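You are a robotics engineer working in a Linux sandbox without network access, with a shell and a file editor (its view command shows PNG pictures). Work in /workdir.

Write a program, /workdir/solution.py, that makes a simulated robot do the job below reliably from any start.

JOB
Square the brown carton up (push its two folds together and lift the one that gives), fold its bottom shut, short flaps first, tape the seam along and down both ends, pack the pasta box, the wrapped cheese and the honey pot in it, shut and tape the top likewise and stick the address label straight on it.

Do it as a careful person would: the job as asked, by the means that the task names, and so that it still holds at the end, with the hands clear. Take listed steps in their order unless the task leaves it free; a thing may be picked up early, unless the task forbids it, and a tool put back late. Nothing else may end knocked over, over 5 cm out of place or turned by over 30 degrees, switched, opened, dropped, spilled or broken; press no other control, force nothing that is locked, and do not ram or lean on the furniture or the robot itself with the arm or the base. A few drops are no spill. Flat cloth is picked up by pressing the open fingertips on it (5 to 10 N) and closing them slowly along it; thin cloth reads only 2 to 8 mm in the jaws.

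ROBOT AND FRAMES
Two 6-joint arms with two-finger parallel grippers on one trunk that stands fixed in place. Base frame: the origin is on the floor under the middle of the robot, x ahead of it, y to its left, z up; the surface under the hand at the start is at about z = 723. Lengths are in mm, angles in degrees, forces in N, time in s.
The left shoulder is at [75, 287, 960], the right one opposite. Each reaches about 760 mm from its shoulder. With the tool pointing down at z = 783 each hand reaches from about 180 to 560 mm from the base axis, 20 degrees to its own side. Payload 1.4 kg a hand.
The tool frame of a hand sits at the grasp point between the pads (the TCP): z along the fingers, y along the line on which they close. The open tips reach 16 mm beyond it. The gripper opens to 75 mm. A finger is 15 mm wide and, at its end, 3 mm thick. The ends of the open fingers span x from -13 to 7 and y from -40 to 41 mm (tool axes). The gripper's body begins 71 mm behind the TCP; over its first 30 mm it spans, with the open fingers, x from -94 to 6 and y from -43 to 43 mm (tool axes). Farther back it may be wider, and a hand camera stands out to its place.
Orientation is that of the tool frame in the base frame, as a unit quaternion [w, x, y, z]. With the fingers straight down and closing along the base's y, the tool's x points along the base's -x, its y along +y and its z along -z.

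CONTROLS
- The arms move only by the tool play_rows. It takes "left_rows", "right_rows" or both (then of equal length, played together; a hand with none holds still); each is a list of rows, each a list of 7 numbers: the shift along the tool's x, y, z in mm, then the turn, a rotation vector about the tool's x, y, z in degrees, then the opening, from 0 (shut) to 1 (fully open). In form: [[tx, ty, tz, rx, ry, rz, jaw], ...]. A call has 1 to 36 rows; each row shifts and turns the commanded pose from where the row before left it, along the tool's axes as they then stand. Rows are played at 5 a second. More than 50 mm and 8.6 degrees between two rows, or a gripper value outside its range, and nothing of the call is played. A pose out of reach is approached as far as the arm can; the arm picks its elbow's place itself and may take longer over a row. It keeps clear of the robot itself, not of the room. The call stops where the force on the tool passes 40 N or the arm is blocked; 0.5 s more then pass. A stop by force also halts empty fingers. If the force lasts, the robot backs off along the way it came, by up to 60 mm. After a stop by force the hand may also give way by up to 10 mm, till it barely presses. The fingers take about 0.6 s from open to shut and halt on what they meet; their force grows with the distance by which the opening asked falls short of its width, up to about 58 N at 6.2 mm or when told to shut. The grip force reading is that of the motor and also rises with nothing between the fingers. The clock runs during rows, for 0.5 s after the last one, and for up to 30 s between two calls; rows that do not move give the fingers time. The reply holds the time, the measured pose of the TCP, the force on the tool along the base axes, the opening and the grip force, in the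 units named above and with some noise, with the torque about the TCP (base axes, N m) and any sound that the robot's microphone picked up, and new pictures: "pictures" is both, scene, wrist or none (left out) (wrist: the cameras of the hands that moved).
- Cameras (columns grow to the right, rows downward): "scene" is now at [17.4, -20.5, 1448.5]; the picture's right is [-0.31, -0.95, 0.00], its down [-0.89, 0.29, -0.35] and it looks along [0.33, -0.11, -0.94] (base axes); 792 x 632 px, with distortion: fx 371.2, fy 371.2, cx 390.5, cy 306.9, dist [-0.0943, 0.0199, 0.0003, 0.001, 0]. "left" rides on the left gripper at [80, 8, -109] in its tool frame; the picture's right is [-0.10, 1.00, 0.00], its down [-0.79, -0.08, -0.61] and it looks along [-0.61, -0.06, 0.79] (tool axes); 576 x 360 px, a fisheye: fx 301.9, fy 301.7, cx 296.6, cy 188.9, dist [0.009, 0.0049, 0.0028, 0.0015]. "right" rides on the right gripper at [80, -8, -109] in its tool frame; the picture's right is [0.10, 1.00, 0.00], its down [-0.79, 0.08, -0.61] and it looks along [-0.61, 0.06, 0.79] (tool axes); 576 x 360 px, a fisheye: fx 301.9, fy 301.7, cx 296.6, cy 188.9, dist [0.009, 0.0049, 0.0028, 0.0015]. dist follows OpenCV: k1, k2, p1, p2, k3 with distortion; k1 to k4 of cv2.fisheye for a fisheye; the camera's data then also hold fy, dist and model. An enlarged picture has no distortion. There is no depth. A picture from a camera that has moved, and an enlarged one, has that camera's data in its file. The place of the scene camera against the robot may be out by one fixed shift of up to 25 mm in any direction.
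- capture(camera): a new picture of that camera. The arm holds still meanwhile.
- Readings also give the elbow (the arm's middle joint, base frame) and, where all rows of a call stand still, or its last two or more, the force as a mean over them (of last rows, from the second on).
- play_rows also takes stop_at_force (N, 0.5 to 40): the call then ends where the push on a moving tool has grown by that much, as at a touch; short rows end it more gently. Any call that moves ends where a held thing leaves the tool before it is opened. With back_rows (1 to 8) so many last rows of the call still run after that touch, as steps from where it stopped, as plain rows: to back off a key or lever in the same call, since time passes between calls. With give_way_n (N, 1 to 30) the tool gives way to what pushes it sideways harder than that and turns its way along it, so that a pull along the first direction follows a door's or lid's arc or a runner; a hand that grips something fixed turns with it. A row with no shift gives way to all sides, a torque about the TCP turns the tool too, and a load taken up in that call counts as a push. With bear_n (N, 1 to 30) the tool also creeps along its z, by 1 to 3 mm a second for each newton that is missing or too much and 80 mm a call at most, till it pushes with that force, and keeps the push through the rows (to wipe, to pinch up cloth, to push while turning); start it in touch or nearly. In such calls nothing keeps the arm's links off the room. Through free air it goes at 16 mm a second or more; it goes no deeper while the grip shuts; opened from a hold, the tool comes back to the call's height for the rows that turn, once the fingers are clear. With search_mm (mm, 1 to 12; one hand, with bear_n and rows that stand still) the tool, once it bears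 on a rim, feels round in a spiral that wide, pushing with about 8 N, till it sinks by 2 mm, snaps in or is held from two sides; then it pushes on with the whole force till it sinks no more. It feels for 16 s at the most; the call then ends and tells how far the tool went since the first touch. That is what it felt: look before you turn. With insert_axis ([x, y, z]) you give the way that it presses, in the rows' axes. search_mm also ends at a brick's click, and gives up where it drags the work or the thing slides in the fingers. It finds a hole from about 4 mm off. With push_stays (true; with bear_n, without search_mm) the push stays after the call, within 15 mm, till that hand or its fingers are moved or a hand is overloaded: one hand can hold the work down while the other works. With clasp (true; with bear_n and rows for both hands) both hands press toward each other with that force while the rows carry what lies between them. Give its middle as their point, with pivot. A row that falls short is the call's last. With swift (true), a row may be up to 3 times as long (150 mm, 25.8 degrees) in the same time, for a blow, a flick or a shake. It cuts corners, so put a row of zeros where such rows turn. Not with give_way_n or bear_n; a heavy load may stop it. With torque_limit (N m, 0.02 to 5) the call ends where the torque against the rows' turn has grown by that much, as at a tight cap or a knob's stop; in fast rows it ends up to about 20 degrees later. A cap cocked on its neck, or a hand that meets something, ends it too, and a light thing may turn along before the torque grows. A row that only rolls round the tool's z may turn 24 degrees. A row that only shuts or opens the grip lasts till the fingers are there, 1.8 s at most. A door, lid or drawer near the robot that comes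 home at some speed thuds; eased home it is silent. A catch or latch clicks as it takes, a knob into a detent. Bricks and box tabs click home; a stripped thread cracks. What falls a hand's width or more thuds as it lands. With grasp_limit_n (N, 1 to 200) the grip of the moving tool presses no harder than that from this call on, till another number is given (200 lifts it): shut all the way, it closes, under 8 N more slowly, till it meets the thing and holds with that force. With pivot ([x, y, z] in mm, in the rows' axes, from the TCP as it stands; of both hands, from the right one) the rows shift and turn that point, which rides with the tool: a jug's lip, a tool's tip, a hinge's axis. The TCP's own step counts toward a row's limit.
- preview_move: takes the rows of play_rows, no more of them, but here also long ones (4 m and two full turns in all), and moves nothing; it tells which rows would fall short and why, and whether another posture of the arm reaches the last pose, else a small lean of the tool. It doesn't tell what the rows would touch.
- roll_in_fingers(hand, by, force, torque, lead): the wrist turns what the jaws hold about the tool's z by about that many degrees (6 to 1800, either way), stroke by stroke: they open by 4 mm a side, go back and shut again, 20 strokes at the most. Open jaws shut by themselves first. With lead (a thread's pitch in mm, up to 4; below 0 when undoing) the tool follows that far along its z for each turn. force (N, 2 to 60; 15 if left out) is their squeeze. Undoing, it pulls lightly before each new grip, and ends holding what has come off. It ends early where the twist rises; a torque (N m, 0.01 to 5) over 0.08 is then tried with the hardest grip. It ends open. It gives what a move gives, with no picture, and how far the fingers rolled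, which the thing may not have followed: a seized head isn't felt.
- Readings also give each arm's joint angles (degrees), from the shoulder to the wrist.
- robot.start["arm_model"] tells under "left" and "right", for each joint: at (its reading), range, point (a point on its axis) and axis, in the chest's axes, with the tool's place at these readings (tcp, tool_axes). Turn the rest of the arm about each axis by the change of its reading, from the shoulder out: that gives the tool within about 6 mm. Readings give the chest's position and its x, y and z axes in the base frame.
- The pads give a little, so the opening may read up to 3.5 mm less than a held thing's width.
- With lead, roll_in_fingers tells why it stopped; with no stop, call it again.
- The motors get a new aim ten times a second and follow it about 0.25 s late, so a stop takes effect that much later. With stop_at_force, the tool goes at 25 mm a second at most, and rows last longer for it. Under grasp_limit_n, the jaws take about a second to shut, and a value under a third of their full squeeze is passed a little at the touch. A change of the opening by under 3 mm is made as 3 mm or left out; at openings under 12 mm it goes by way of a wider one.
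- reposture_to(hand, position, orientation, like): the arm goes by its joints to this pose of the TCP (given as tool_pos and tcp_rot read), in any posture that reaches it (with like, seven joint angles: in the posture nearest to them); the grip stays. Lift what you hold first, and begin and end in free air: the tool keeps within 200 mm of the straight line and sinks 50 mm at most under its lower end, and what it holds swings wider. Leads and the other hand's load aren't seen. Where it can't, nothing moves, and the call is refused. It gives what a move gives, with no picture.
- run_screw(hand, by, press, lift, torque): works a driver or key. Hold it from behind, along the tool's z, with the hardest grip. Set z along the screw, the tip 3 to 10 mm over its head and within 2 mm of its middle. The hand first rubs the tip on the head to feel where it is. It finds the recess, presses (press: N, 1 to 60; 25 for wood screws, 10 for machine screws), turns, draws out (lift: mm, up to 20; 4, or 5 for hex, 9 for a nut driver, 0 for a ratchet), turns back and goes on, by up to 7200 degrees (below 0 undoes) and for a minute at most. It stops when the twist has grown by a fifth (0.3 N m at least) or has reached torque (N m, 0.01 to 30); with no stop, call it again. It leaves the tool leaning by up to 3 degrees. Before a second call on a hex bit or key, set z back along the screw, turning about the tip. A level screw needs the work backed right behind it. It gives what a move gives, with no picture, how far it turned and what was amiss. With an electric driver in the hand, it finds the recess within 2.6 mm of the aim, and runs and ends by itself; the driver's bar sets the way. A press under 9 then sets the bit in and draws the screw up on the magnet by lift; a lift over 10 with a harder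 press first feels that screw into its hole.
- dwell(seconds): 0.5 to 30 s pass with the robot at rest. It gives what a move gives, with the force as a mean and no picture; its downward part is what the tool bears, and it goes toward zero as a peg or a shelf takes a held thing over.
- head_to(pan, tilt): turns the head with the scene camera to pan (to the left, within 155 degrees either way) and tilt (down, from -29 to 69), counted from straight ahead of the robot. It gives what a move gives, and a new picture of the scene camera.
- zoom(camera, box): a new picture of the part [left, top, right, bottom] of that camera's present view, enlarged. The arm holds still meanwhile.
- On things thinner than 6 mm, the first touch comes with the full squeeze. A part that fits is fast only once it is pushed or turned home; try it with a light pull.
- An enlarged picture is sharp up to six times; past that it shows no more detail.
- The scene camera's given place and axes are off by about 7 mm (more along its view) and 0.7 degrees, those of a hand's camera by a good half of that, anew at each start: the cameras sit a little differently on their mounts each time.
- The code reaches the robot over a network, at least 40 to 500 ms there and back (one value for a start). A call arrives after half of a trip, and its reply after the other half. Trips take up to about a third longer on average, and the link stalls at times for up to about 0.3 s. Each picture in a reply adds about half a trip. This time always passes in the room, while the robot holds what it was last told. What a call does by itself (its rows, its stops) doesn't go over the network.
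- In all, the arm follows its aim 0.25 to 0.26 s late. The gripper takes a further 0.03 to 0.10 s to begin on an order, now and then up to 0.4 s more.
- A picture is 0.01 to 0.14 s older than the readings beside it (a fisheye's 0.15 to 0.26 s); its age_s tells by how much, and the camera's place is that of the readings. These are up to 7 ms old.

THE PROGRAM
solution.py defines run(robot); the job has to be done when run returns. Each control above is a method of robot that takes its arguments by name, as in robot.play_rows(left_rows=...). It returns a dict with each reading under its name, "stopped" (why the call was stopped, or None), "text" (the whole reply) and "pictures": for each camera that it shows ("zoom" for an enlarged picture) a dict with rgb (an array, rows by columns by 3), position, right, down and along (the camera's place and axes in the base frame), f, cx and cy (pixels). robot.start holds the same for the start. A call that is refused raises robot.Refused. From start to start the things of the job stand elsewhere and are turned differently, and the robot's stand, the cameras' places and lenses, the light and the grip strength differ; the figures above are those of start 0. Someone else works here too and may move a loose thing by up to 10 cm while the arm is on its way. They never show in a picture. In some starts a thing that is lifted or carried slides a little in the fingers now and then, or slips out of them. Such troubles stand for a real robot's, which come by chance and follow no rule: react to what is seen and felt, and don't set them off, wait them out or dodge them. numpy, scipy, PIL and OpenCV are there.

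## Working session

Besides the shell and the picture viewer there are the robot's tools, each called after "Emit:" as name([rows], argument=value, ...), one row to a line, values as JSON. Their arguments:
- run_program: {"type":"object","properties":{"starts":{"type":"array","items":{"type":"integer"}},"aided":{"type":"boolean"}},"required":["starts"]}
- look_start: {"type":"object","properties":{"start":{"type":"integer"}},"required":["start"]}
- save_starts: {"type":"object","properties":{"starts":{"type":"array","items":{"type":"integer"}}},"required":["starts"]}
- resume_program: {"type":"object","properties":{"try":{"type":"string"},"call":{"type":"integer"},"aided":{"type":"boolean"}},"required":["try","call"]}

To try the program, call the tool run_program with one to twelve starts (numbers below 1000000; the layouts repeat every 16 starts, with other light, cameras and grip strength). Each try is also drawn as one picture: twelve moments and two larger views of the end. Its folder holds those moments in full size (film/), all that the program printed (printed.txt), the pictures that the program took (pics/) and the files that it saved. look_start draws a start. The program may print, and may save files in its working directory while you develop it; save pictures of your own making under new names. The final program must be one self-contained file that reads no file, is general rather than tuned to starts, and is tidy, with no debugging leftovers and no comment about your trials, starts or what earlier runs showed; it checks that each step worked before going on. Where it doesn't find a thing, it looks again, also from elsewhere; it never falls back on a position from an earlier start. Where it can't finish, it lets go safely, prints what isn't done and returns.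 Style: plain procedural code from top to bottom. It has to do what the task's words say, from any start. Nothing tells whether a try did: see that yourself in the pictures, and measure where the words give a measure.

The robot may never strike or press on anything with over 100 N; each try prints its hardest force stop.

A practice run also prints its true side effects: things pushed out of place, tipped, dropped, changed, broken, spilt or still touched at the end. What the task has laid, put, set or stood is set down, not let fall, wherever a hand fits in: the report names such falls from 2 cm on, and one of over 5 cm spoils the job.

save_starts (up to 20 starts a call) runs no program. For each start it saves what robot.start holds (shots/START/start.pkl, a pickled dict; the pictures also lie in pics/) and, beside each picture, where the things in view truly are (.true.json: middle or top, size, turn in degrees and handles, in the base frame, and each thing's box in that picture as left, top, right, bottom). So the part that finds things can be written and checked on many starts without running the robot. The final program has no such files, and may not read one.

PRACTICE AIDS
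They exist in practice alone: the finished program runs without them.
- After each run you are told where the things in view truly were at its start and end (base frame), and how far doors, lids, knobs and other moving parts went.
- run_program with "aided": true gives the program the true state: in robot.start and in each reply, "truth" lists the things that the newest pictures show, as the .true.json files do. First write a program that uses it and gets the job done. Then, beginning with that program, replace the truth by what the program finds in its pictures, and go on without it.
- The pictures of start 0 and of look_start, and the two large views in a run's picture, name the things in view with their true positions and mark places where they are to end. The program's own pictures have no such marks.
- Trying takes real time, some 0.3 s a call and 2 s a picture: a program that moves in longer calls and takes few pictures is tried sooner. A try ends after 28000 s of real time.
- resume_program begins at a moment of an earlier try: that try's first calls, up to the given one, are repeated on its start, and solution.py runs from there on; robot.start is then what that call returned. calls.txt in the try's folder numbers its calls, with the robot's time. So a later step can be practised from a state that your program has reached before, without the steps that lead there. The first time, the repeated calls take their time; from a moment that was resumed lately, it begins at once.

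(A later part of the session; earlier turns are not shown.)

```bash
cd /workdir/dev; cat kin.py; cat lib.py
```

```text
import numpy as np
from scipy.spatial.transform import Rotation as Rot
SIDE={'left':1,'right':-1}
LO=np.array([-148,-88,2,-88,2,-118.]); HI=np.array([173,118,175,88,178,118.])
L1,L2,L3,L4,OFFX,BEND=264.0,252.2,74.0,166.6,44.0,13.76
def ik(h,p,R):
    """joint angles (deg) of the usual posture, and their least margin to the limits"""
    s=SIDE[h]; w=p+R@np.array([-OFFX,0,-L4])-np.array([60,300*s,960.])
    az=np.arctan2(w[1],w[0]); r=np.hypot(w[0],w[1])-20
    er=np.array([np.cos(az),np.sin(az),0]); n=np.array([-np.sin(az),np.cos(az),0]); z=R[:,2]
    pitch=np.arctan2(z@er,z[2])
    if pitch<-np.pi/4: pitch+=2*np.pi
    q5=np.degrees(np.arccos(np.clip(z@n,-1,1)))
    a5=-np.cos(pitch)*er+np.sin(pitch)*np.array([0,0,1.])
    q6=np.degrees(np.arctan2(a5@R[:,1],-(a5@R[:,0])))
    r4,z4=r-L3*np.sin(pitch),w[2]-L3*np.cos(pitch); d=np.hypot(r4,z4)
    c=(d*d-L1*L1-L2*L2)/(2*L1*L2); over=max(0,d-L1-L2)
    b=np.arccos(np.clip(c,-1,1))
    q2=np.degrees(np.arctan2(r4,z4)-np.arctan2(L2*np.sin(b),L1+L2*np.cos(b))); q3=np.degrees(b)+BEND
    q=np.array([-s*np.degrees(az),q2,q3,np.degrees(pitch)-q2-q3,90+s*(90-q5),-s*q6])
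    return q,min((q-LO).min(),(HI-q).min(),(L1+L2-d)/2)
def arm_balls(h,p,R,jaw=1.0):
    """spheres (x,y,z,r) covering hand and arm"""
    q,_=ik(h,p,R); s=SIDE[h]; az=np.radians(-s*q[0]); er=np.array([np.cos(az),np.sin(az),0]); up=np.array([0,0,1.])
    d=lambda a:np.sin(np.radians(a))*er+np.cos(np.radians(a))*up
    sh=np.array([60,300*s,960.])+20*er; el=sh+L1*d(q[1]); j4=el+L2*d(q[1]+q[2]-BEND); pitch=q[1]+q[2]+q[3]; w=j4+L3*d(pitch); a5=d(pitch-90)
    kn=el+60*d(q[1]+q[2]-90)
    B=[[*(sh+(el-sh)*t),42] for t in np.linspace(0.3,1,5)]+[[*(kn+(j4-kn)*t),36] for t in np.linspace(0,1,7)]
    B+=[[*j4,45],[*((j4+w)/2+a5*35),38],[*(w+a5*50),38],[*w,36]]
    g=jaw*37.5; H=[(-44,0,-135,31),(85,8*s,-122,19),(45,4*s,-128,7),(10,2*s,-130,7),(-78,0,-110,18)]
    H+=[(x,y,-86,20) for x in(-76,-44,-12) for y in(-25,25)]
    for k in(-1,1):
        H+=[(-1,k*(g+1.5),10,6),(-4,k*(g+3),-4,8),(-4,k*(g+6),-22,10),(-22,k*(g+6),-28,10),(-6,k*(g+10),-44,13),(-36,k*(g+10),-46,13),(-6,k*(g+13),-62,14),(-42,k*(g+13),-64,14),(-80,k*(g+13),-66,14)]
    H=np.array(H,float)
    return np.vstack([B,np.column_stack([p+H[:,:3]@R.T,H[:,3]])])
def ball_gap(A,B): return (np.linalg.norm(A[:,None,:3]-B[None,:,:3],axis=2)-A[:,None,3]-B[None,:,3]).min()
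def fk(h,q):
    s=SIDE[h]; az=np.radians(-s*q[0]); er=np.array([np.cos(az),np.sin(az),0]); up=np.array([0,0,1.]); n=np.cross(up,er)
    d=lambda a:np.sin(np.radians(a))*er+np.cos(np.radians(a))*up
    pitch=q[1]+q[2]+q[3]; w=np.array([60,300*s,960.])+20*er+L1*d(q[1])+L2*d(q[1]+q[2]-BEND)+L3*d(pitch); a5=d(pitch-90)
    q5=np.radians(90-s*(q[4]-90)); q6=np.radians(-s*q[5]); z=np.sin(q5)*d(pitch)+np.cos(q5)*n
    x=-a5*np.cos(q6)+np.cross(z,-a5)*np.sin(q6)
    return w+OFFX*x+L4*z,np.column_stack([x,np.cross(z,x),z])
def jac(h,q):
    "6x6: TCP shift (m) and turn (rad) per radian of each joint"
    p,R=fk(h,q); J=np.zeros((6,6))
    for i in range(6):
        p1,R1=fk(h,q+0.01*np.eye(6)[i]); J[:,i]=np.r_[(p1-p)/1000,Rot.from_matrix(R1@R.T).as_rotvec()]/np.radians(0.01)
    return J
KJ=np.array([300,200,210,12.5,12.9,9.7])
def lean(h,p,R,F,at=None,M=(0,0,0)):
    "commanded pose at which the hand, standing at p,R, pushes with F (N) at the point at"
    q,_=ik(h,p,R); F=np.array(F,float); M=np.array(M,float)+(0 if at is None else np.cross((at-p)/1000,F))
    return fk(h,q+np.degrees(jac(h,q).T@np.r_[F,M]/KJ))
def hand_points(h,jaw):
    prof=np.array([(16,-9,7,3),(0,-17,7,6),(-25,-36,8,12),(-45,-60,8,21),(-62,-94,8,27),(-71,-94,8,27)],float)[::-1]; g=jaw*37.5; P=[]
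    for z in (16,11,6,0,-8,-16,-25,-35,-45,-53,-62,-71):
        a,b,t=[np.interp(z,prof[:,0],prof[:,k]) for k in (1,2,3)]
        P+=[(x,k*(g+y),z) for k in(-1,1) for y in(0,t) for x in np.linspace(a,b,int((b-a)/12)+2)]
    P+=[(x,y,z) for x in np.linspace(-94,6,8) for y in np.linspace(-43,43,7) for z in(-71,-86,-101)]
    P+=[(-44+30*np.cos(a),30*np.sin(a),z) for a in np.arange(0,6.28,0.52) for z in range(-110,-201,-15)]
    P+=[(85+x,8*SIDE[h]+y,-122+z) for x in(-15,15) for y in(-15,15) for z in(-15,15)]+[(x,4*SIDE[h],-128) for x in range(-10,75,12)]
    return np.array(P,float)
def box_dist(P,box):
    c,A,half=box; d=np.abs((P-c)@A)-half
    return np.linalg.norm(np.maximum(d,0),axis=1)+np.minimum(d.max(1),0)
def boards(c,A,bottom=(0,0,0,0),top=(0,0,0,0)):
    "A: columns = axis bottom->top, toward the left wall, toward the back wall; flap angles l,r,f,b"
    a,l,n=A.T; B={}
    for k,(nm,o,t,w,d) in enumerate((('l',l,n,80,122),('r',-l,n,80,122),('f',-n,l,120,82),('b',n,l,120,82))):
        B[nm]=(c+o*d,np.column_stack([a,t,o]),np.array([51,w,1.5]))
        for e,ang,tag in ((-1,bottom[k],'B'),(1,top[k],'T')):
            r=np.radians(ang); f=e*a*np.cos(r)-o*np.sin(r); hinge=c+o*d+e*a*(47 if k<2 else 51)
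            B[nm+tag]=(hinge+f*40,np.column_stack([f,t,np.cross(f,t)]),np.array([40,w-4,1.5]))
    return B
def clearance(h,p,R,jaw,boxes,skip=0):
    "least distance of hand and arm from the boxes; skip: length of the finger ends left out"
    H=hand_points(h,jaw); H=H[H[:,2]<16.5-skip]; P=p+H@R.T; A=arm_balls(h,p,R,jaw)[:16]; best=(999,None)
    for k,b in boxes.items():
        d=box_dist(P,b); i=d.argmin(); e=(box_dist(A[:,:3],b)-A[:,3]).min()
        if d[i]<best[0]: best=(round(d[i]),k,tuple(H[i].round().astype(int).tolist()))
        if e<best[0]: best=(round(e),k,'arm')
    return best
def margin(h,p,R):
    "least margin (about degrees) to the joint limits and to the trunk"
    q,m=ik(h,p,R)
    if m<-15: return m
    k=arm_balls(h,p,R,0.3)[10:16]
    return min(m,(np.hypot(np.maximum(k[:,0],0),np.maximum(np.abs(k[:,1])-170,0)).min()-185)/3,q[1]+45)
import cv2, pickle, json
np.set_printoptions(precision=1,suppress=True,linewidth=200)
_log=open('log.txt','w')
def print(*a): _log.write(" ".join(map(str,a)).replace("np.float64","").replace("array","")+"\n"); _log.flush()
robot=None; last=None; CMD={}; JAW={}; NCALL=[0]; S={}
X,Y,Z=np.eye(3)
def V(*a): return np.array(a,float)
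def unit(v): v=np.array(v,float); return v/np.linalg.norm(v)
def rot(axis,deg): return Rot.from_rotvec(unit(axis)*np.radians(deg)).as_matrix()
def quat_R(q): return Rot.from_quat([q[1],q[2],q[3],q[0]]).as_matrix()
def frame(z,y):
    z=unit(z); y=unit(np.array(y,float)-z*(z@np.array(y,float))); return np.column_stack([np.cross(y,z),y,z])
DOWN=frame(-Z,Y)
def down(yaw=0,pitch=0,roll=0):
    "yaw about base z; pitch>0: fingers point ahead; roll>0: fingers point left"
    return rot(Z,yaw)@rot(X,roll)@rot(Y,-pitch)@DOWN
def pos(h): return np.array(last[h+'_tool_pos'],float)
def ori(h): return quat_R(last[h+'_tcp_rot'])
def force(h): return np.array(last[h+'_ft_force'],float)
def gap(h): return last[h+'_finger_gap']
TRUTH={}
def note(r):
    global last
    if 'left_tool_pos' in r: last=r
    for e in r.get('truth') or []: TRUTH[e['name'].replace('brown carton ','')]=e
    return r
def call(name,**k):
    r=note(getattr(robot,name)(**k)); NCALL[0]+=1; return r
def begin(rb,state=None):
    global robot
    robot=rb; note(rb.start)
    for h in SIDE:
        if last is not None: CMD[h]=(pos(h),ori(h)); JAW[h]=1.0
    if state:
        CMD.update(state['CMD']); JAW.update(state['JAW']); NCALL[0]=state['n']; S.update(state['S'])
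        for k,v in state['T'].items(): TRUTH.setdefault(k,v)
def mark(name):
    call('dwell',seconds=0.5)
    pickle.dump(dict(CMD=CMD,JAW=JAW,n=NCALL[0],S=S,T=TRUTH),open(f'mark_{name}.pkl','wb')); print('MARK',name,NCALL[0])
def angle(A,B): return np.degrees(np.linalg.norm(Rot.from_matrix(A.T@B).as_rotvec()))
def play(paths,mm=25,deg=6,**opt):
    """paths: hand -> list of (p,R,jaw), same length for both"""
    cur={h:(*CMD[h],JAW[h]) for h in paths}; seq={h:[] for h in paths}
    for i in range(len(next(iter(paths.values())))):
        tg={}
        for h in paths:
            w=list(paths[h][i])+[None,None,None]
            tg[h]=tuple(cur[h][k] if w[k] is None else (np.array(w[k],float) if k<2 else w[k]) for k in range(3))
        n=max(1,*[int(np.ceil(max(np.linalg.norm(tg[h][0]-cur[h][0])/mm,angle(cur[h][1],tg[h][1])/deg)-1e-6)) for h in paths])
        for h in paths:
            (p0,R0,j0),(p1,R1,j1)=cur[h],tg[h]; rv=Rot.from_matrix(R0.T@R1).as_rotvec()
            for k in range(1,n+1): seq[h].append((p0+(p1-p0)*k/n,R0@Rot.from_rotvec(rv*k/n).as_matrix(),j0+(j1-j0)*k/n))
            cur[h]=tg[h]
    N=len(next(iter(seq.values()))); pics=opt.pop('pictures',None)
    for h in paths:
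        m=[ik(h,p,R) for p,R,j in seq[h]]; k=int(np.argmin([a[1] for a in m]))
        if m[k][1]<-1: print('  !! reach',h,seq[h][k][0],m[k][0],round(m[k][1],1))
    gaps=[ball_gap(*[arm_balls(h,*(seq[h][k] if h in seq else (*CMD[h],JAW[h]))) for h in SIDE]) for k in range(0,N,1)]
    if min(gaps)<5: print('  !! arms',round(min(gaps)),'at row',int(np.argmin(gaps)),'of',N,'call',NCALL[0]+1)
    for a in range(0,N,36):
        kw=dict(opt)
        if pics and a+36>=N: kw['pictures']=pics
        for h in paths:
            rows=[]; p,R=CMD[h]
            for q,Q,j in seq[h][a:a+36]:
                rows.append([*map(float,R.T@(q-p)),*map(float,np.degrees(Rot.from_matrix(R.T@Q).as_rotvec())),float(np.clip(j,0,1))]); p,R=q,Q
            CMD[h]=(p,R); JAW[h]=j; kw[h+'_rows']=rows
        r=call('play_rows',**kw)
        extra(r)
        if not (r["stopped"] or "out of reach" in r["text"]): rec()
        if 'out of reach' in r['text'] and not S.get('lax'): raise Abort('reach')
        if r['stopped'] and 'passed its limit' in r['text'] and not opt.get('stop_at_force'): raise Abort('force')
        if r['stopped'] or 'out of reach' in r['text']:
            for h in paths: CMD[h]=(pos(h),ori(h))
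            break
    return r
def go(h,p=None,R=None,jaw=None,**k): return play({h:[(p,R,jaw)]},**k)
def show(tag,*hs):
    for h in hs or SIDE:
        print(f'{tag} #{NCALL[0]} {h[0]} p',pos(h),'d',pos(h)-CMD[h][0],'dR',np.degrees(Rot.from_matrix(ori(h)@CMD[h][1].T).as_rotvec()),'F',force(h),'gap',gap(h))
def extra(r):
    t=[l for l in r['text'].split('\n') if not l.startswith(('clock','stops so','left_','right_','chest','head','pictures','left joints','right joints'))]
    if t and 'as much as was asked' not in t[0]: print('  TEXT',NCALL[0],' | '.join(t)[:300])
def project(c,P):
    d=np.array(P,float)-c['position']; x,y,z=d@c['right'],d@c['down'],d@c['along']; k=c.get('dist')
    if c.get('model')=='fisheye':
        r=np.hypot(x,y)+1e-9; t=np.arctan2(r,z); t2=t*t; s=t*(1+t2*(k[0]+t2*(k[1]+t2*(k[2]+t2*k[3]))))/r; x,y=x*s,y*s
    else:
        x,y=x/z,y/z
        if k is not None and len(k):
            r2=x*x+y*y; s=1+r2*(k[0]+r2*(k[1]+r2*k[4])); x,y=x*s+2*k[2]*x*y+k[3]*(r2+2*x*x),y*s+k[2]*(r2+2*y*y)+2*k[3]*x*y
    return np.stack([c['cx']+c['f']*x,c['cy']+c.get('fy',c['f'])*y],-1)
def snap(cam): return call('capture',camera=cam)['pictures'][cam]
def zoom_at(cam,c,P,half):
    u,v=project(c,P); H,W=c['rgb'].shape[:2]; w=min(half*c['f']/np.linalg.norm(P-c['position']),W/2-1); hh=w*H/W
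    u=np.clip(u,w,W-w); v=np.clip(v,hh,H-hh)
    return call('zoom',camera=cam,box=[int(u-w),int(v-hh),int(u+w),int(v+hh)])['pictures']['zoom']
def keep(name,c): cv2.imwrite(name+'.png',c['rgb'][:,:,::-1])
def camera_pose(h,target,direction,dist,up=Z):
    "tool pose that puts the hand camera at dist from target, looking along direction"
    s=SIDE[h]; a=unit(direction); d=unit(-np.array(up,float)+a*(a@np.array(up,float))); r=np.cross(d,a)
    C=np.column_stack([[-0.10*s,0.995,0],[-0.787,-0.08*s,-0.612],[-0.609,-0.061*s,0.791]]); u,_,vt=np.linalg.svd(C); C=u@vt
    R=np.column_stack([r,d,a])@C.T
    return np.array(target,float)-a*dist-R@V(80,8*s,-109),R
def flaps():
    g=lambda k:f"{TRUTH[k]['now']:.0f}" if k in TRUTH else '?'
    print('   wall',lw(),'| B lrfb',*[g(f'{a} bottom flap') for a in('left','right','front','back')],'| T',*[g(f'{a} top flap') for a in('left','right','front','back')])
def T(n,k='centre'): return np.array(TRUTH[n][k],float)
def tipto(P,R,fy=0): return np.array(P,float)-R@V(-3,fy,16)
def tip(h,fy=0): return pos(h)+ori(h)@V(-3,fy,16)
def tflat():
    u=unit(T('front top flap','pivot')-T('front bottom flap','pivot')); C=(T('front top flap','pivot')+T('front bottom flap','pivot'))/2
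    return C,u
def walls():
    return {k.replace('bottom','B').replace('top','T').replace(' flap',''):round(e['now']) for k,e in TRUTH.items() if 'now' in e}
def lw(): return round(TRUTH['left wall']['now']) if 'left wall' in TRUTH else None
def settle(tg,n=2,mask=V(1,1,1),gain=1.0):
    "tg: hand -> wanted TCP place; corrects the command by what the readings lack"
    for i in range(n):
        e={h:(tg[h]-pos(h))*mask for h in tg}
        if max(np.abs(x).max() for x in e.values())<0.7: break
        play({h:[(CMD[h][0]+gain*e[h],)] for h in tg})
def lw(): return TRUTH['left wall']['now'] if 'left wall' in TRUTH else None
def away(): call('head_to',pan=150,tilt=0)
REC=[]
def rec():
    for h in SIDE: REC.append((h,CMD[h],last[h+'_joint angles'],pos(h),ori(h),force(h),last[h+'_wrist_torque']))
def dump(): pickle.dump(REC,open('rec.pkl','wb'))
def tilt_of(h,v): return round(float(np.degrees(np.arcsin(ori(h)[:,2]@v))),1)
def touch(h,d,dist,f=8,mm=2.5):
    r=go(h,CMD[h][0]+unit(d)*dist,mm=mm,stop_at_force=f); return bool(r['stopped'])

class Abort(Exception): pass
def run(rb):
    begin(rb,STATE)
    try: main()
    except Abort as e: print('ABORT',e,NCALL[0])
    dump(); away()
```

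```bash
cd /workdir/dev; for f in vis.py off.py b.py m.py fold.py cl.py gunlib.py pk.py su.py; do echo "### $f"; cat $f; done
```

```text
### vis.py
def moved(c,shift,turn,about=None):
    "the camera c shifted (mm) and turned (rotation vector, degrees)"
    Q=Rot.from_rotvec(np.radians(turn)).as_matrix(); o=c['position'] if about is None else about
    return dict(c,position=o+Q@(c['position']-o)+shift,right=Q@c['right'],down=Q@c['down'],along=Q@c['along'])
def slopes(c):
    "slopes of brightness and of two hues, across and down the picture"
    if 'slopes' not in c:
        L=np.log(cv2.GaussianBlur(c['rgb'].astype(np.float32),(0,0),1.1)+12)
        F=np.dstack([L.mean(2),2.5*(L[...,0]-L[...,1]),2.0*(L[...,1]-L[...,2])])
        c['slopes']=[cv2.Sobel(F,cv2.CV_32F,1-k,k,scale=1/8) for k in(0,1)]
    return c['slopes']
def edge_peaks(c,uv,n,K,keep=5,weak=0.02):
    "offsets (px) and weights of the clearest edges along the normals n through the pixels uv"
    k=np.arange(-K-1,K+2); t=n[:,::-1]*(-1,1); m=uv[:,None]+n[:,None]*k[:,None]
    gx,gy=[np.mean([cv2.remap(G,(m+s*t[:,None]).astype(np.float32),None,cv2.INTER_LINEAR) for s in(-3,0,3)],0) for G in slopes(c)]
    e=np.linalg.norm(gx*n[:,0,None,None]+gy*n[:,1,None,None],axis=2); cross=np.linalg.norm(gx*t[:,0,None,None]+gy*t[:,1,None,None],axis=2)
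    a,b,d=e[:,:-2],e[:,1:-1],e[:,2:]; s=np.where((b>a)&(b>=d),np.maximum(b-1.5*cross[:,1:-1],0),0)
    at=k[1:-1]+0.5*(a-d)/np.minimum(a-2*b+d,-1e-9); j=np.argsort(-s,1)[:,:keep]; s=np.take_along_axis(s,j,1)
    return np.clip(np.take_along_axis(at,j,1),-K,K),s*s/(s*s+weak*weak)
def fit(views,x0,sd,tries=150,rounds=3,reach=45):
    """views(x) -> list of (camera, points, tangents, seen); finds x, near x0 by sd, that lays the points on edges"""
    x0,sd=np.array(x0,float),np.array(sd,float); d=np.zeros(len(x0)); rng=np.random.default_rng(0); I=np.eye(len(d))
    for r in range(rounds):
        x=x0+d*sd; W=views(x,True); Ws=[views(x+0.02*sd*e,False) for e in I]; J,A,S=[],[],[]
        for i,(c,P,Tn,seen) in enumerate(W):
            uv=project(c,P); t=project(c,P+Tn)-uv; n=t[:,::-1]*(1,-1)/(np.linalg.norm(t,axis=1,keepdims=True)+1e-9); H,Wd=c['rgb'].shape[:2]
            ok=seen&(uv>3).all(1)&(uv<(Wd-4,H-4)).all(1)&((P-c['position'])@c['along']>10)
            if ok.sum()<3: continue
            j=np.stack([((project(w[i][0],w[i][1])-uv)*n).sum(1)/0.02 for w in Ws],1)[ok]
            K=int(np.clip(2.2*np.median(np.linalg.norm(j,axis=1)),6,reach)) if r==0 else 7 if r==1 else 4
            a,s=edge_peaks(c,uv[ok],n[ok],K,7 if r==0 else 3); J.append(j); A.append(a); S.append(s)
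        if not J: return x0,0.0,0
        J,A,S=np.vstack(J),np.vstack(A),np.vstack(S); JJ=(J[:,:,None]*J[:,None,:]).reshape(len(J),-1)
        D=rng.normal(size=(tries if r==0 else 12,len(d)))*(1 if r==0 else 0.08/r); D[0]=0
        for sig in ((7,7,5,5,3.5,3.5,2.5,2.5,1.8,1.8) if r==0 else (2.5,1.8,1.8,1.3,1.3,1.3,1.3)):
            w=S*np.exp(-0.5*((A-(D@J.T)[...,None])/sig)**2); j=w.argmax(2); w=w.max(2); to=A[np.arange(len(J)),j]
            score=w.sum(1)-((D+d)**2).sum(1); w=w/sig**2
            D=np.linalg.solve((w@JJ).reshape(-1,*I.shape)+2*I,((w*to)@J-2*d)[...,None])[...,0]
        d=d+D[score.argmax()]
    fit.cov=np.linalg.inv((w[score.argmax()]@JJ).reshape(I.shape)+2*I)*np.outer(sd,sd)
    return x0+d*sd,float(w[score.argmax()].mean()*sig**2),len(J)
def along_lines(lines,step):
    "points and tangents spread over lines (pairs of ends); step: spacing in mm"
    P,Tn=[],[]
    for a,b in np.array(lines,float):
        L=np.linalg.norm(b-a); n=max(1,round(L/step)); P+=[a+(b-a)*(k+0.5)/n for k in range(n)]; Tn+=[(b-a)/L]*n
    return np.array(P),np.array(Tn)
def hidden(eye,P,boxes,slack=0.6):
    "which points lie behind one of the boxes (middle, axes, half sizes) as seen from eye"
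    out=np.zeros(len(P),bool)
    for c,A,half in boxes:
        o,d=(eye-c)@A,(P-eye)@A+1e-9; half=np.maximum(half-slack,0.2); a,b=(-half-o)/d,(half-o)/d
        lo,hi=np.minimum(a,b).max(1),np.maximum(a,b).min(1); out|=(lo<hi)&(lo<1)&(hi>0)
    return out
def behind_balls(eye,P,B,grow=0):
    d=P-eye; L=np.linalg.norm(d,axis=1); d=d/L[:,None]; o=B[:,:3]-eye; t=np.clip(d@o.T,0,L[:,None])
    return ((o*o).sum(1)-2*t*(d@o.T)+t*t<(B[:,3]+grow)**2).any(1)
def finger_mask(c,h,p,R,jaw):
    H=hand_points(h,jaw); M=np.zeros(c['rgb'].shape[:2],np.uint8)
    for sel in ((H[:,2]>-72)&(H[:,1]>=0)&(abs(H[:,1])>=jaw*37.5),(H[:,2]>-72)&(H[:,1]<=0)&(abs(H[:,1])>=jaw*37.5),(H[:,2]<-60)&(H[:,2]>-102)&(H[:,0]<10)):
        cv2.fillConvexPoly(M,cv2.convexHull(project(c,p+H[sel]@R.T).astype(np.int32)),1)
    return cv2.dilate(M,np.ones((25,25),np.uint8))>0
def masked(c,P):
    uv=np.clip(project(c,P),0,np.array(c['mask'].shape[::-1])-1).astype(int); return c['mask'][uv[:,1],uv[:,0]]
def draw(c,P,seen,scale=1):
    im=cv2.resize((255*(c['rgb']/255.)**0.75).astype(np.uint8),None,fx=scale,fy=scale)
    for (u,v),s in zip((project(c,P)+0.5)*scale-0.5,seen):
        if s and abs(u)+abs(v)<5000: cv2.circle(im,(int(u*8),int(v*8)),8,(255,255,0),-1,cv2.LINE_AA,3)
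    return im
# flat carton, about the middle of its outline: x toward its top, y left, z up from the mat
def flat_lines():
    L=[]
    for y0,y1,e,z0,z1 in ((-197,37,133.3,13,13),(44,198,129.3,12,7.5)):
        for s in(-1,1): L+=[((s*e,y0,z0),(s*e,y1,z1))]
    for s in(-1,1): L+=[((s*53,-198,13),(s*130,-198,13)),((s*50,199,7),(s*126,199,7)),((s*55,37,13),(s*130,37,13)),((s*52,43,12),(s*126,43,12))]
    return L+[((-50,-202,10),(50,-202,10)),((-50,202,5),(50,202,5))]
FLAT=along_lines(flat_lines(),10)
def placed(M,x,y,z,yaw):
    A=rot(Z,yaw); return M[0]@A.T+V(x,y,z),M[1]@A.T
def rectangle(a,b,z=0): return [((-a,-b,z),(-a,b,z)),((a,-b,z),(a,b,z)),((-a,-b,z),(a,-b,z)),((-a,b,z),(a,b,z))]
### off.py
"offline helpers"
import os,glob,json,sys
os.chdir('/workdir/dev')
exec(open('kin.py').read()); exec(''.join(l for l in open('lib.py') if not l.startswith(('_log=','def print'))))
def load(tr,name):
    f=glob.glob(f'/workdir/runs/{tr}*/pics/{name}*.png')[0]
    c=json.load(open(f[:-4]+'.json')); c={k:(np.array(v,float) if isinstance(v,list) else v) for k,v in c.items()}
    c['rgb']=cv2.imread(f)[:,:,::-1].copy(); return c
def ortho(c,o,ax,ay,w,h,res,grid=20,g=0.7):
    "o: middle; ax: picture right; ay: picture down"
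    u,v=np.meshgrid((np.arange(int(w/res))+.5)*res-w/2,(np.arange(int(h/res))+.5)*res-h/2)
    P=np.array(o,float)+u[...,None]*ax+v[...,None]*ay; m=project(c,P).astype(np.float32)
    im=cv2.remap(c['rgb'],m[...,0],m[...,1],cv2.INTER_CUBIC); im=(255*(im/255.)**g).astype(np.uint8)
    if grid:
        ov=im.copy()
        for a in np.arange(-(w//2//grid)*grid,w/2,grid):
            x=int((a+w/2)/res); cv2.line(ov,(x,0),(x,9999),(0,255,255),1); cv2.putText(im,f'{a:.0f}',(x+1,10),0,0.35,(255,255,0)); cv2.putText(ov,f'{a:.0f}',(x+1,10),0,0.35,(255,255,0))
        for a in np.arange(-(h//2//grid)*grid,h/2,grid):
            y=int((a+h/2)/res); cv2.line(ov,(0,y),(9999,y),(0,255,255),1); cv2.putText(im,f'{a:.0f}',(1,y-1),0,0.35,(255,255,0)); cv2.putText(ov,f'{a:.0f}',(1,y-1),0,0.35,(255,255,0))
        im=cv2.addWeighted(im,0.7,ov,0.3,0)
    return im
def out(ims,axis=0): cv2.imwrite('/workdir/pics/m.png',np.concatenate(ims,axis)[:,:,::-1])
def orient(h,pitch,roll,spin): return down(0,pitch,-SIDE[h]*roll)@rot(Z,-SIDE[h]*spin)
def search(h,ways,jaw=0,fy=0,P=range(-20,75,5),Rl=range(-10,65,5),Sp=range(-120,121,15),top=6,skip=12,wm=1.5,cap=25):
    "ways: list of (tip place, boxes)"
    res=[]
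    for pi in P:
        for ro in Rl:
            for sp in Sp:
                R=orient(h,pi,ro,sp); m=min(margin(h,tipto(t,R,fy),R) for t,b in ways)
                if m<2: continue
                c=(999,)
                for t,b in ways[::-1]:
                    c=min(c,clearance(h,tipto(t,R,fy),R,jaw,b,skip),key=lambda e:e[0])
                    if c[0]<0: break
                res.append((min(m*wm,c[0],cap)+0.01*(m+c[0]),pi,ro,sp,round(m),c))
    res.sort(key=lambda e:-e[0])
    for r in res[:top]: print('   pitch %d roll %d spin %d margin %d'%r[1:5],r[5])
def tflat2(TR):
    g=lambda k:V(*TR[k]['pivot']); yaw=np.degrees(np.arctan2(*(g('back top flap')+g('back bottom flap')-g('left top flap')-g('left bottom flap'))[1::-1]))+90
    C=((g('back top flap')+g('back bottom flap'))/2+V(*TR['back wall']['centre']))/2+rot(Z,yaw)@Y*80; D=((g('left top flap')+g('left bottom flap'))/2+V(*TR['left wall']['centre']))/2-rot(Z,yaw)@Y*120
    return (C+D)/2,yaw
MATS={0:(354,-115),1:(430,-70),2:(490,40),3:(520,80),4:(425,-55),5:(410,-40),6:(400,-40),7:(425,-20),8:(500,30),9:(490,90),10:(475,25),11:(425,95),12:(525,-10),13:(460,-15),14:(420,-15),15:(410,20)}
MATS={0:(360,-115),1:(410,-65),2:(510,35),3:(510,85),4:(410,-65),5:(410,-15),6:(410,-15),7:(410,-15),8:(510,35),9:(510,85),10:(460,-15),11:(410,85),12:(510,-15),13:(460,-15),14:(410,-15),15:(410,35)}
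def cam(f):
    c=json.load(open(f[:-4]+'.json')); c={k:(np.array(v,float) if isinstance(v,list) else v) for k,v in c.items()}
    c['rgb']=cv2.imread(f)[:,:,::-1].copy(); return c
### b.py
#!/usr/bin/env python3
"b.py step.py [try mark]: builds solution.py"
import sys,pickle,base64,glob
st='STATE=None\n'
if len(sys.argv)>2:
    f=glob.glob(f'/workdir/runs/{sys.argv[2]}*/**/mark_{sys.argv[3]}.pkl',recursive=True)[0]
    raw=open(f,'rb').read(); print(f,'call',pickle.loads(raw)['n'])
    st=f'import base64\nSTATE=pickle.loads(base64.b64decode({base64.b64encode(raw)!r}))\n'
d='/workdir/dev/'
open('/workdir/solution.py','w').write(open(d+'kin.py').read()+open(d+'lib.py').read()+st+''.join(open(d+f+'.py').read() for f in sys.argv[1].replace('.py','').split(',')))
### m.py
#!/usr/bin/env python3
"m.py try pattern [cols] [width]: montage into /workdir/pics/m.png"
import sys,glob,os
from PIL import Image,ImageDraw
d=sorted(glob.glob(f'/workdir/runs/{sys.argv[1]}'))+sorted(glob.glob(f'/workdir/runs/{sys.argv[1]}*')); d=d[0]
fs=[f for p in sys.argv[2].split(',') for f in sorted(glob.glob(d+'/'+p))]
cols=int(sys.argv[3]) if len(sys.argv)>3 else 3; w=int(sys.argv[4]) if len(sys.argv)>4 else 500
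if not fs: Image.new('RGB',(20,20)).save('/workdir/pics/m.png'); print('none'); sys.exit()
ims=[Image.open(f).convert('RGB') for f in fs]; ims=[i.resize((w,int(i.height*w/i.width)),Image.LANCZOS) for i in ims]
g=float(os.environ.get('G',0.75)); ims=[i.point(lambda v:int(255*(v/255)**g)) for i in ims]
rows=[ims[i:i+cols] for i in range(0,len(ims),cols)]; H=sum(max(i.height for i in r) for r in rows)
o=Image.new('RGB',(cols*w,H)); y=0; k=0
for r in rows:
    for j,i in enumerate(r):
        o.paste(i,(j*w,y)); ImageDraw.Draw(o).text((j*w+3,y+3),os.path.basename(fs[k])[:-4],fill=(255,255,0)); k+=1
    y+=max(i.height for i in r)
o.save('/workdir/pics/m.png'); print(len(fs),o.size)
### fold.py
def orient(h,pitch,roll,spin=0,yaw=0): return down(yaw,pitch,-SIDE[h]*roll)@rot(Z,-SIDE[h]*spin)
def hinges(end):
    "hinge middles near, far, left, right of the flaps that are up"
    snap('scene'); P=[T(f'{k} {end} flap','pivot') for k in('left','right','front','back')]
    s=sorted(P[:2],key=lambda p:p[0]); l=sorted(P[2:],key=lambda p:-p[1]); return s[0],s[1],l[0],l[1]
def arc(P,i,t,r): t=np.radians(t); return P+(Z*np.cos(t)+i*np.sin(t))*r+(Z*np.sin(t)-i*np.cos(t))*2
def short_flap(end,far,h='right',top=106):
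    n,f,l,r=hinges(end); P=f if far else n; i=unit((n-f) if far else (f-n)); yaw=np.degrees(np.arctan2((f-n)[1],(f-n)[0]))
    W=[]
    for t,rad in ((-15,125),(-18,72),(0,68),(15,63),(30,59),(45,57),(60,56),(75,56),(90,56),(top,56)):
        R=orient(h,np.interp(t,[0,100],[45,27] if far else [12,8]),15 if far else 10,0,yaw); W.append((tipto(arc(P,i,t,rad),R),R,0))
    play({h:W[:2]})
    for k in (4,6,9):
        play({h:W[k-2:k+1] if k<9 else W[7:]},mm=8); snap('scene'); print('  ',k,'tip',tip(h)-P,'F',force(h),'moved',(hinges(end)[1 if far else 0]-P)); flaps()
    settle({h:W[-1][0]}); look('s%d'%far); flaps()
    R=orient(h,40 if far else 22,15,0,yaw); play({h:[(W[-1][0]+Z*50,),(tipto(P+i*70+Z*115,R),R,0)]}); snap('scene'); flaps()
def both_short(end,tops,hold=25):
    snap('scene'); P=sorted([T(f'{k} {end} flap','pivot') for k in('left','right')],key=lambda p:-p[1]); v=unit(P[0]-P[1]); yaw=np.degrees(np.arctan2(-v[0],v[1])); print(P,yaw)
    H={'left':(P[0],-v),'right':(P[1],v)}
    def A(h,t,rad=None):
        R=orient(h,12,np.interp(t,[10,80,115,155],[5,30,30,15]),-90,yaw); P=arc(*H[h],t,rad or np.interp(t,[-20,25,60,120,150],[62,56,60,58,54])); n=unit(arc(*H[h],t+1,60)-arc(*H[h],t,60))
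        return (*lean(h,tipto(P,R),R,n*np.interp(t,[-10,40],[0,4]),P),0)
    play({h:[(lambda w:(w[0]+Z*50+Y*SIDE[h]*40,orient(h,15,25,-70,yaw),0))(A(h,-35,70)),A(h,-35,70)] for h in SIDE}); t0=-26
    for top in tops:
        r=play({h:[A(h,t) for t in range(t0,top+1,2)] for h in SIDE},mm=12); t0=top
        look(f'b{top:03}'); print(top,'F',force('left'),force('right'),T(f'front {end} flap','pivot'),tip('left')-P[0],tip('right')-P[1]); flaps()
        if r['stopped'] or abs(lw()-90)>25: raise Abort('flap')
    call('dwell',seconds=hold); snap('scene'); flaps()
    play({h:[A(h,t) for t in range(top,40,-15)]+[(A(h,45)[0]+Z*80,)] for h in SIDE},mm=15); look('c'); print('  free'); flaps()
def both_long(end,tops,hold=20,dx=0):
    n,f,l,r=hinges(end); a=unit(f-n); yaw=np.degrees(np.arctan2(a[1],a[0])); v=np.cross(Z,a); mid=(l+r)/2+a*dx
    H={'left':(l-a*((l-mid)@a),-v),'right':(r-a*((r-mid)@a),v)}
    def A(h,t):
        R=orient(h,10,np.interp(t,[10,75],[35,45]),-20,yaw); return (tipto(arc(*H[h],t,np.interp(t,[-20,20,60],[66,64,62])),R),R,0)
    play({h:[(lambda w:(w[0]+Z*50+Y*SIDE[h]*40,orient(h,15,35,-20,yaw),0))(A(h,-35)),A(h,-35)] for h in SIDE}); t0=-26
    for top in tops:
        r=play({h:[A(h,t) for t in range(t0,top+1,2)] for h in SIDE},mm=12); t0=top
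        look(f'l{top:03}'); print(top,'F',force('left'),force('right'),T(f'front {end} flap','pivot'),tip('left')-H['left'][0],tip('right')-H['right'][0]); flaps()
        if r['stopped'] or abs(lw()-90)>25: raise Abort('flap')
    settle({h:A(h,top)[0] for h in SIDE}); call('dwell',seconds=hold); snap('scene'); flaps()
    play({h:[A(h,t) for t in range(top,40,-15)]+[(A(h,45)[0]+Z*40+Y*SIDE[h]*100,)] for h in SIDE},mm=15); look('m'); print('  free'); flaps()
### cl.py
def look(n,P=V(440,0,830),half=300): keep(n,zoom_at('scene',snap('scene'),P,half))
def fork(h,c,yaw,d,F=0,out=0,half=84):
    s=SIDE[h]; W=rot(Z,yaw); R=W@rot(Y,d-90)@orient(h,0,30); P=c+W@Y*s*(half+out)
    return (*lean(h,tipto(P,R,37.5*s),R,-s*F*(W@Y),P),1)
def both(*argsets,**k): return play({h:[fork(h,*a) for a in argsets] for h in SIDE},**k)
def walls_mid():
    snap('scene')
    P=[T(f'{k} {e} flap','pivot') for k in('front','back') for e in('bottom','top')]; v=unit(P[0]-P[2]); v*=np.sign(v[1])
    return np.mean(P,0),round(np.degrees(np.arctan2(-v[0],v[1])),1),round(np.degrees(np.arcsin(v[2])),1),unit(P[1]-P[0])*10
def stand_path(c,yaw0,end,yaw1,off=0,psi=65,dip=15,depth=28,shear=0,H=82,far=131,near=131):
    "c: middle of the lying carton's walls; yaw0: heading of its axis; end: middle of where it is to stand"
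    def pose(t,yaw,mid,g,up=0,deep=depth,loose=0):
        A=rot(Z,yaw)@rot(Y,t); o=V(mid[0],mid[1],723+far*np.sin(np.radians(t))+(H+2)*np.cos(np.radians(t))+up)
        R=A@rot(Y,loose)@frame(rot(Z,psi)@X,-Z)
        return (o+A@V(-near+deep,off+shear*(1-t/90),H)-R@V(3,0,16),R,g/75)
    a=rot(Z,yaw0)@X; m=c+a*(far-far*np.cos(np.radians(dip))+(H+2)*np.sin(np.radians(dip)))
    p,R,j=pose(0,yaw0,c,50,0,depth,dip)
    W=[(p-R[:,2]*(depth+14)/np.cos(np.radians(psi))/np.cos(np.radians(dip))*1.0,R,j),(p,R,j),pose(dip/2,yaw0,(c+m)/2,20,0,depth,dip/2),pose(dip*0.7,yaw0,c+(m-c)*0.7,0,0,depth,dip*0.3)]
    W2=[pose(t,yaw0+(yaw1-yaw0)*(t-dip)/(90-dip),m+(end-m)*min(1,(t-dip)/50),0,30) for t in np.linspace(dip,90,7)]
    return W,W2,pose(90,yaw1,end,0,0)
### gunlib.py
ROLLER=V(234.5,-34,0)
def take_gun(al=40,at=35):
    H=T('red tape gun','handles')[0]; G=rot(Z,TRUTH['red tape gun']['yaw'])
    Rg=rot(Y,-al)@DOWN; g=V(at,0,-3); p=H+G@g; R=G@Rg
    play({'right':[(p+Z*120,R,0.7),(p+Z*40,R,0.7)]}); go('right',p,mm=12); settle({'right':p})
    go('right',jaw=0); play({'right':[(),()]}); show('grip','right')
    S['gun']=(G.T@(pos('right')-H)-ROLLER,G.T@ori('right')); S['gunhome']=(pos('right'),ori('right'))
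    go('right',p+Z*220,mm=15); show('up','right'); print(TRUTH['red tape gun'])
def gunpose(P,yaw,psi):
    t=rot(Z,yaw)@X; c,s=np.cos(np.radians(psi)),np.sin(np.radians(psi)); xg=-(c*Z+s*t); yg=-(c*t-s*Z); G=np.column_stack([xg,yg,np.cross(xg,yg)])
    return (np.array(P,float)+G@S['gun'][0],G@S['gun'][1],0)
def roller():
    G=ori('right')@S['gun'][1].T
    return pos('right')-G@S['gun'][0]
def true_gun(h='right'):
    snap('scene'); e=TRUTH['red tape gun']; H=np.array(e['handles'][0],float); d=unit(np.array(e['centre'])-H); G=ori(h)@S['gun'][1].T
    a=G@unit(V(93.4,17.5,0)); G=Rot.from_rotvec(np.cross(a,d)).as_matrix()@G
    return H+G@ROLLER,G
def others():
    for k,e in TRUTH.items():
        if not any(w in k for w in('flap','wall','pasta','cheese','honey','label','inside','tape gun')): print('   NEW',e)
### pk.py
def park(*hs): play({h:[(V(330,520*SIDE[h],1010),down(35*SIDE[h],10,0),JAW[h])] for h in hs or SIDE},mm=45,deg=8)
def carton():
    c,yaw,_,_=walls_mid(); return c,yaw
def pick(h,name,pitch,depth,grip,yaws=None):
    snap('scene'); e=TRUTH[name]; c=V(*e['centre']); p=V(c[0],c[1],e['foot_top_z'][1]-depth)
    R=max((down(y,pitch) for y in yaws or (e['yaw'],e['yaw']-180)),key=lambda R:min(margin(h,p+Z*z,R) for z in (0,60)))
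    play({h:[(p+Z*110,R,1),(p+Z*35,R,1)]},mm=40,deg=8); go(h,p,mm=12); settle({h:p}); f0=force(h)
    go(h,jaw=0,grasp_limit_n=grip); play({h:[(),()]}); show('grip',h); go(h,CMD[h][0]+Z*70,mm=12); call('dwell',seconds=0.5); show('lift',h); snap('scene'); print(TRUTH[name])
def put(h,name,ways,width):
    play({h:[(*w,0) for w in ways[:2]]},mm=25); play({h:[(*w,0) for w in ways[2:]]},mm=12,deg=4); show('low',h); print(carton(),TRUTH[name]); look(name[:3]+'0')
    print('touch',touch(h,-Z,30,5)); show('dn',h); print(carton(),TRUTH[name])
    go(h,jaw=(width+10)/75); play({h:[(),()]}); print(TRUTH[name])
    play({h:[(*w,) for w in ways[:0:-1]]},mm=20); print(carton(),TRUTH[name]); flaps()
def spread(top=40):
    n,f,l,r=hinges('top'); a=unit(f-n); yaw=np.degrees(np.arctan2(a[1],a[0])); v=np.cross(Z,a); mid=(n+f)/2; H={'left':(l-a*((l-mid)@a),v),'right':(r-a*((r-mid)@a),-v)}
    def A(h,t,rad=62):
        R=orient(h,15,np.interp(t,[0,40],[5,12]),0,yaw); return (tipto(arc(*H[h],t,rad),R),R,0)
    play({h:[(A(h,-22)[0]+Z*70+Y*SIDE[h]*60,*A(h,-22)[1:]),(A(h,-22)[0]+Z*50,),A(h,-22)] for h in SIDE},mm=40,deg=8)
    for ts in ((-5,10,20),(30,top)):
        play({h:[A(h,t) for t in ts] for h in SIDE},mm=10); print('spread',ts,carton(),force('left'),force('right')); flaps()
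    call('dwell',seconds=5); look('sp')
    play({h:[A(h,0,70),(A(h,0)[0]+Z*70,),(A(h,0)[0]+Z*90+Y*SIDE[h]*160,)] for h in SIDE},mm=25); snap('scene'); flaps(); mark('spread')
### su.py
def stand_path(c,yaw0,end,yaw1,off=0,psi=65,dip=15,depth=28,shear=0):
    "c: middle of the lying tube; yaw0: heading of its axis; end: middle of where it is to stand"
    def pose(t,yaw,mid,g,up=0,deep=depth,loose=0):
        A=rot(Z,yaw)@rot(Y,t); o=V(mid[0],mid[1],723+131*np.sin(np.radians(t))+84*np.cos(np.radians(t))+up)
        R=A@rot(Y,loose)@frame(rot(Z,psi)@X,-Z)
        return (o+A@V(-131+deep,off+shear*(1-t/90),82)-R@V(3,0,16),R,g/75)
    a=rot(Z,yaw0)@X; m=c+a*(131-156*np.cos(np.radians(dip+32.7)))
    p,R,j=pose(0,yaw0,c,50,0,depth,dip)
    W=[(p-R[:,2]*(depth+14)/np.cos(np.radians(psi))/np.cos(np.radians(dip))*1.0,R,j),(p,R,j),pose(dip/2,yaw0,(c+m)/2,20,0,depth,dip/2),pose(dip*0.7,yaw0,c+(m-c)*0.7,0,0,depth,dip*0.3)]
    W2=[pose(t,yaw0+(yaw1-yaw0)*(t-dip)/(90-dip),m+(end-m)*min(1,(t-dip)/50),0,30) for t in np.linspace(dip,90,7)]
    return W,W2,pose(90,yaw1,end,0,0)
```

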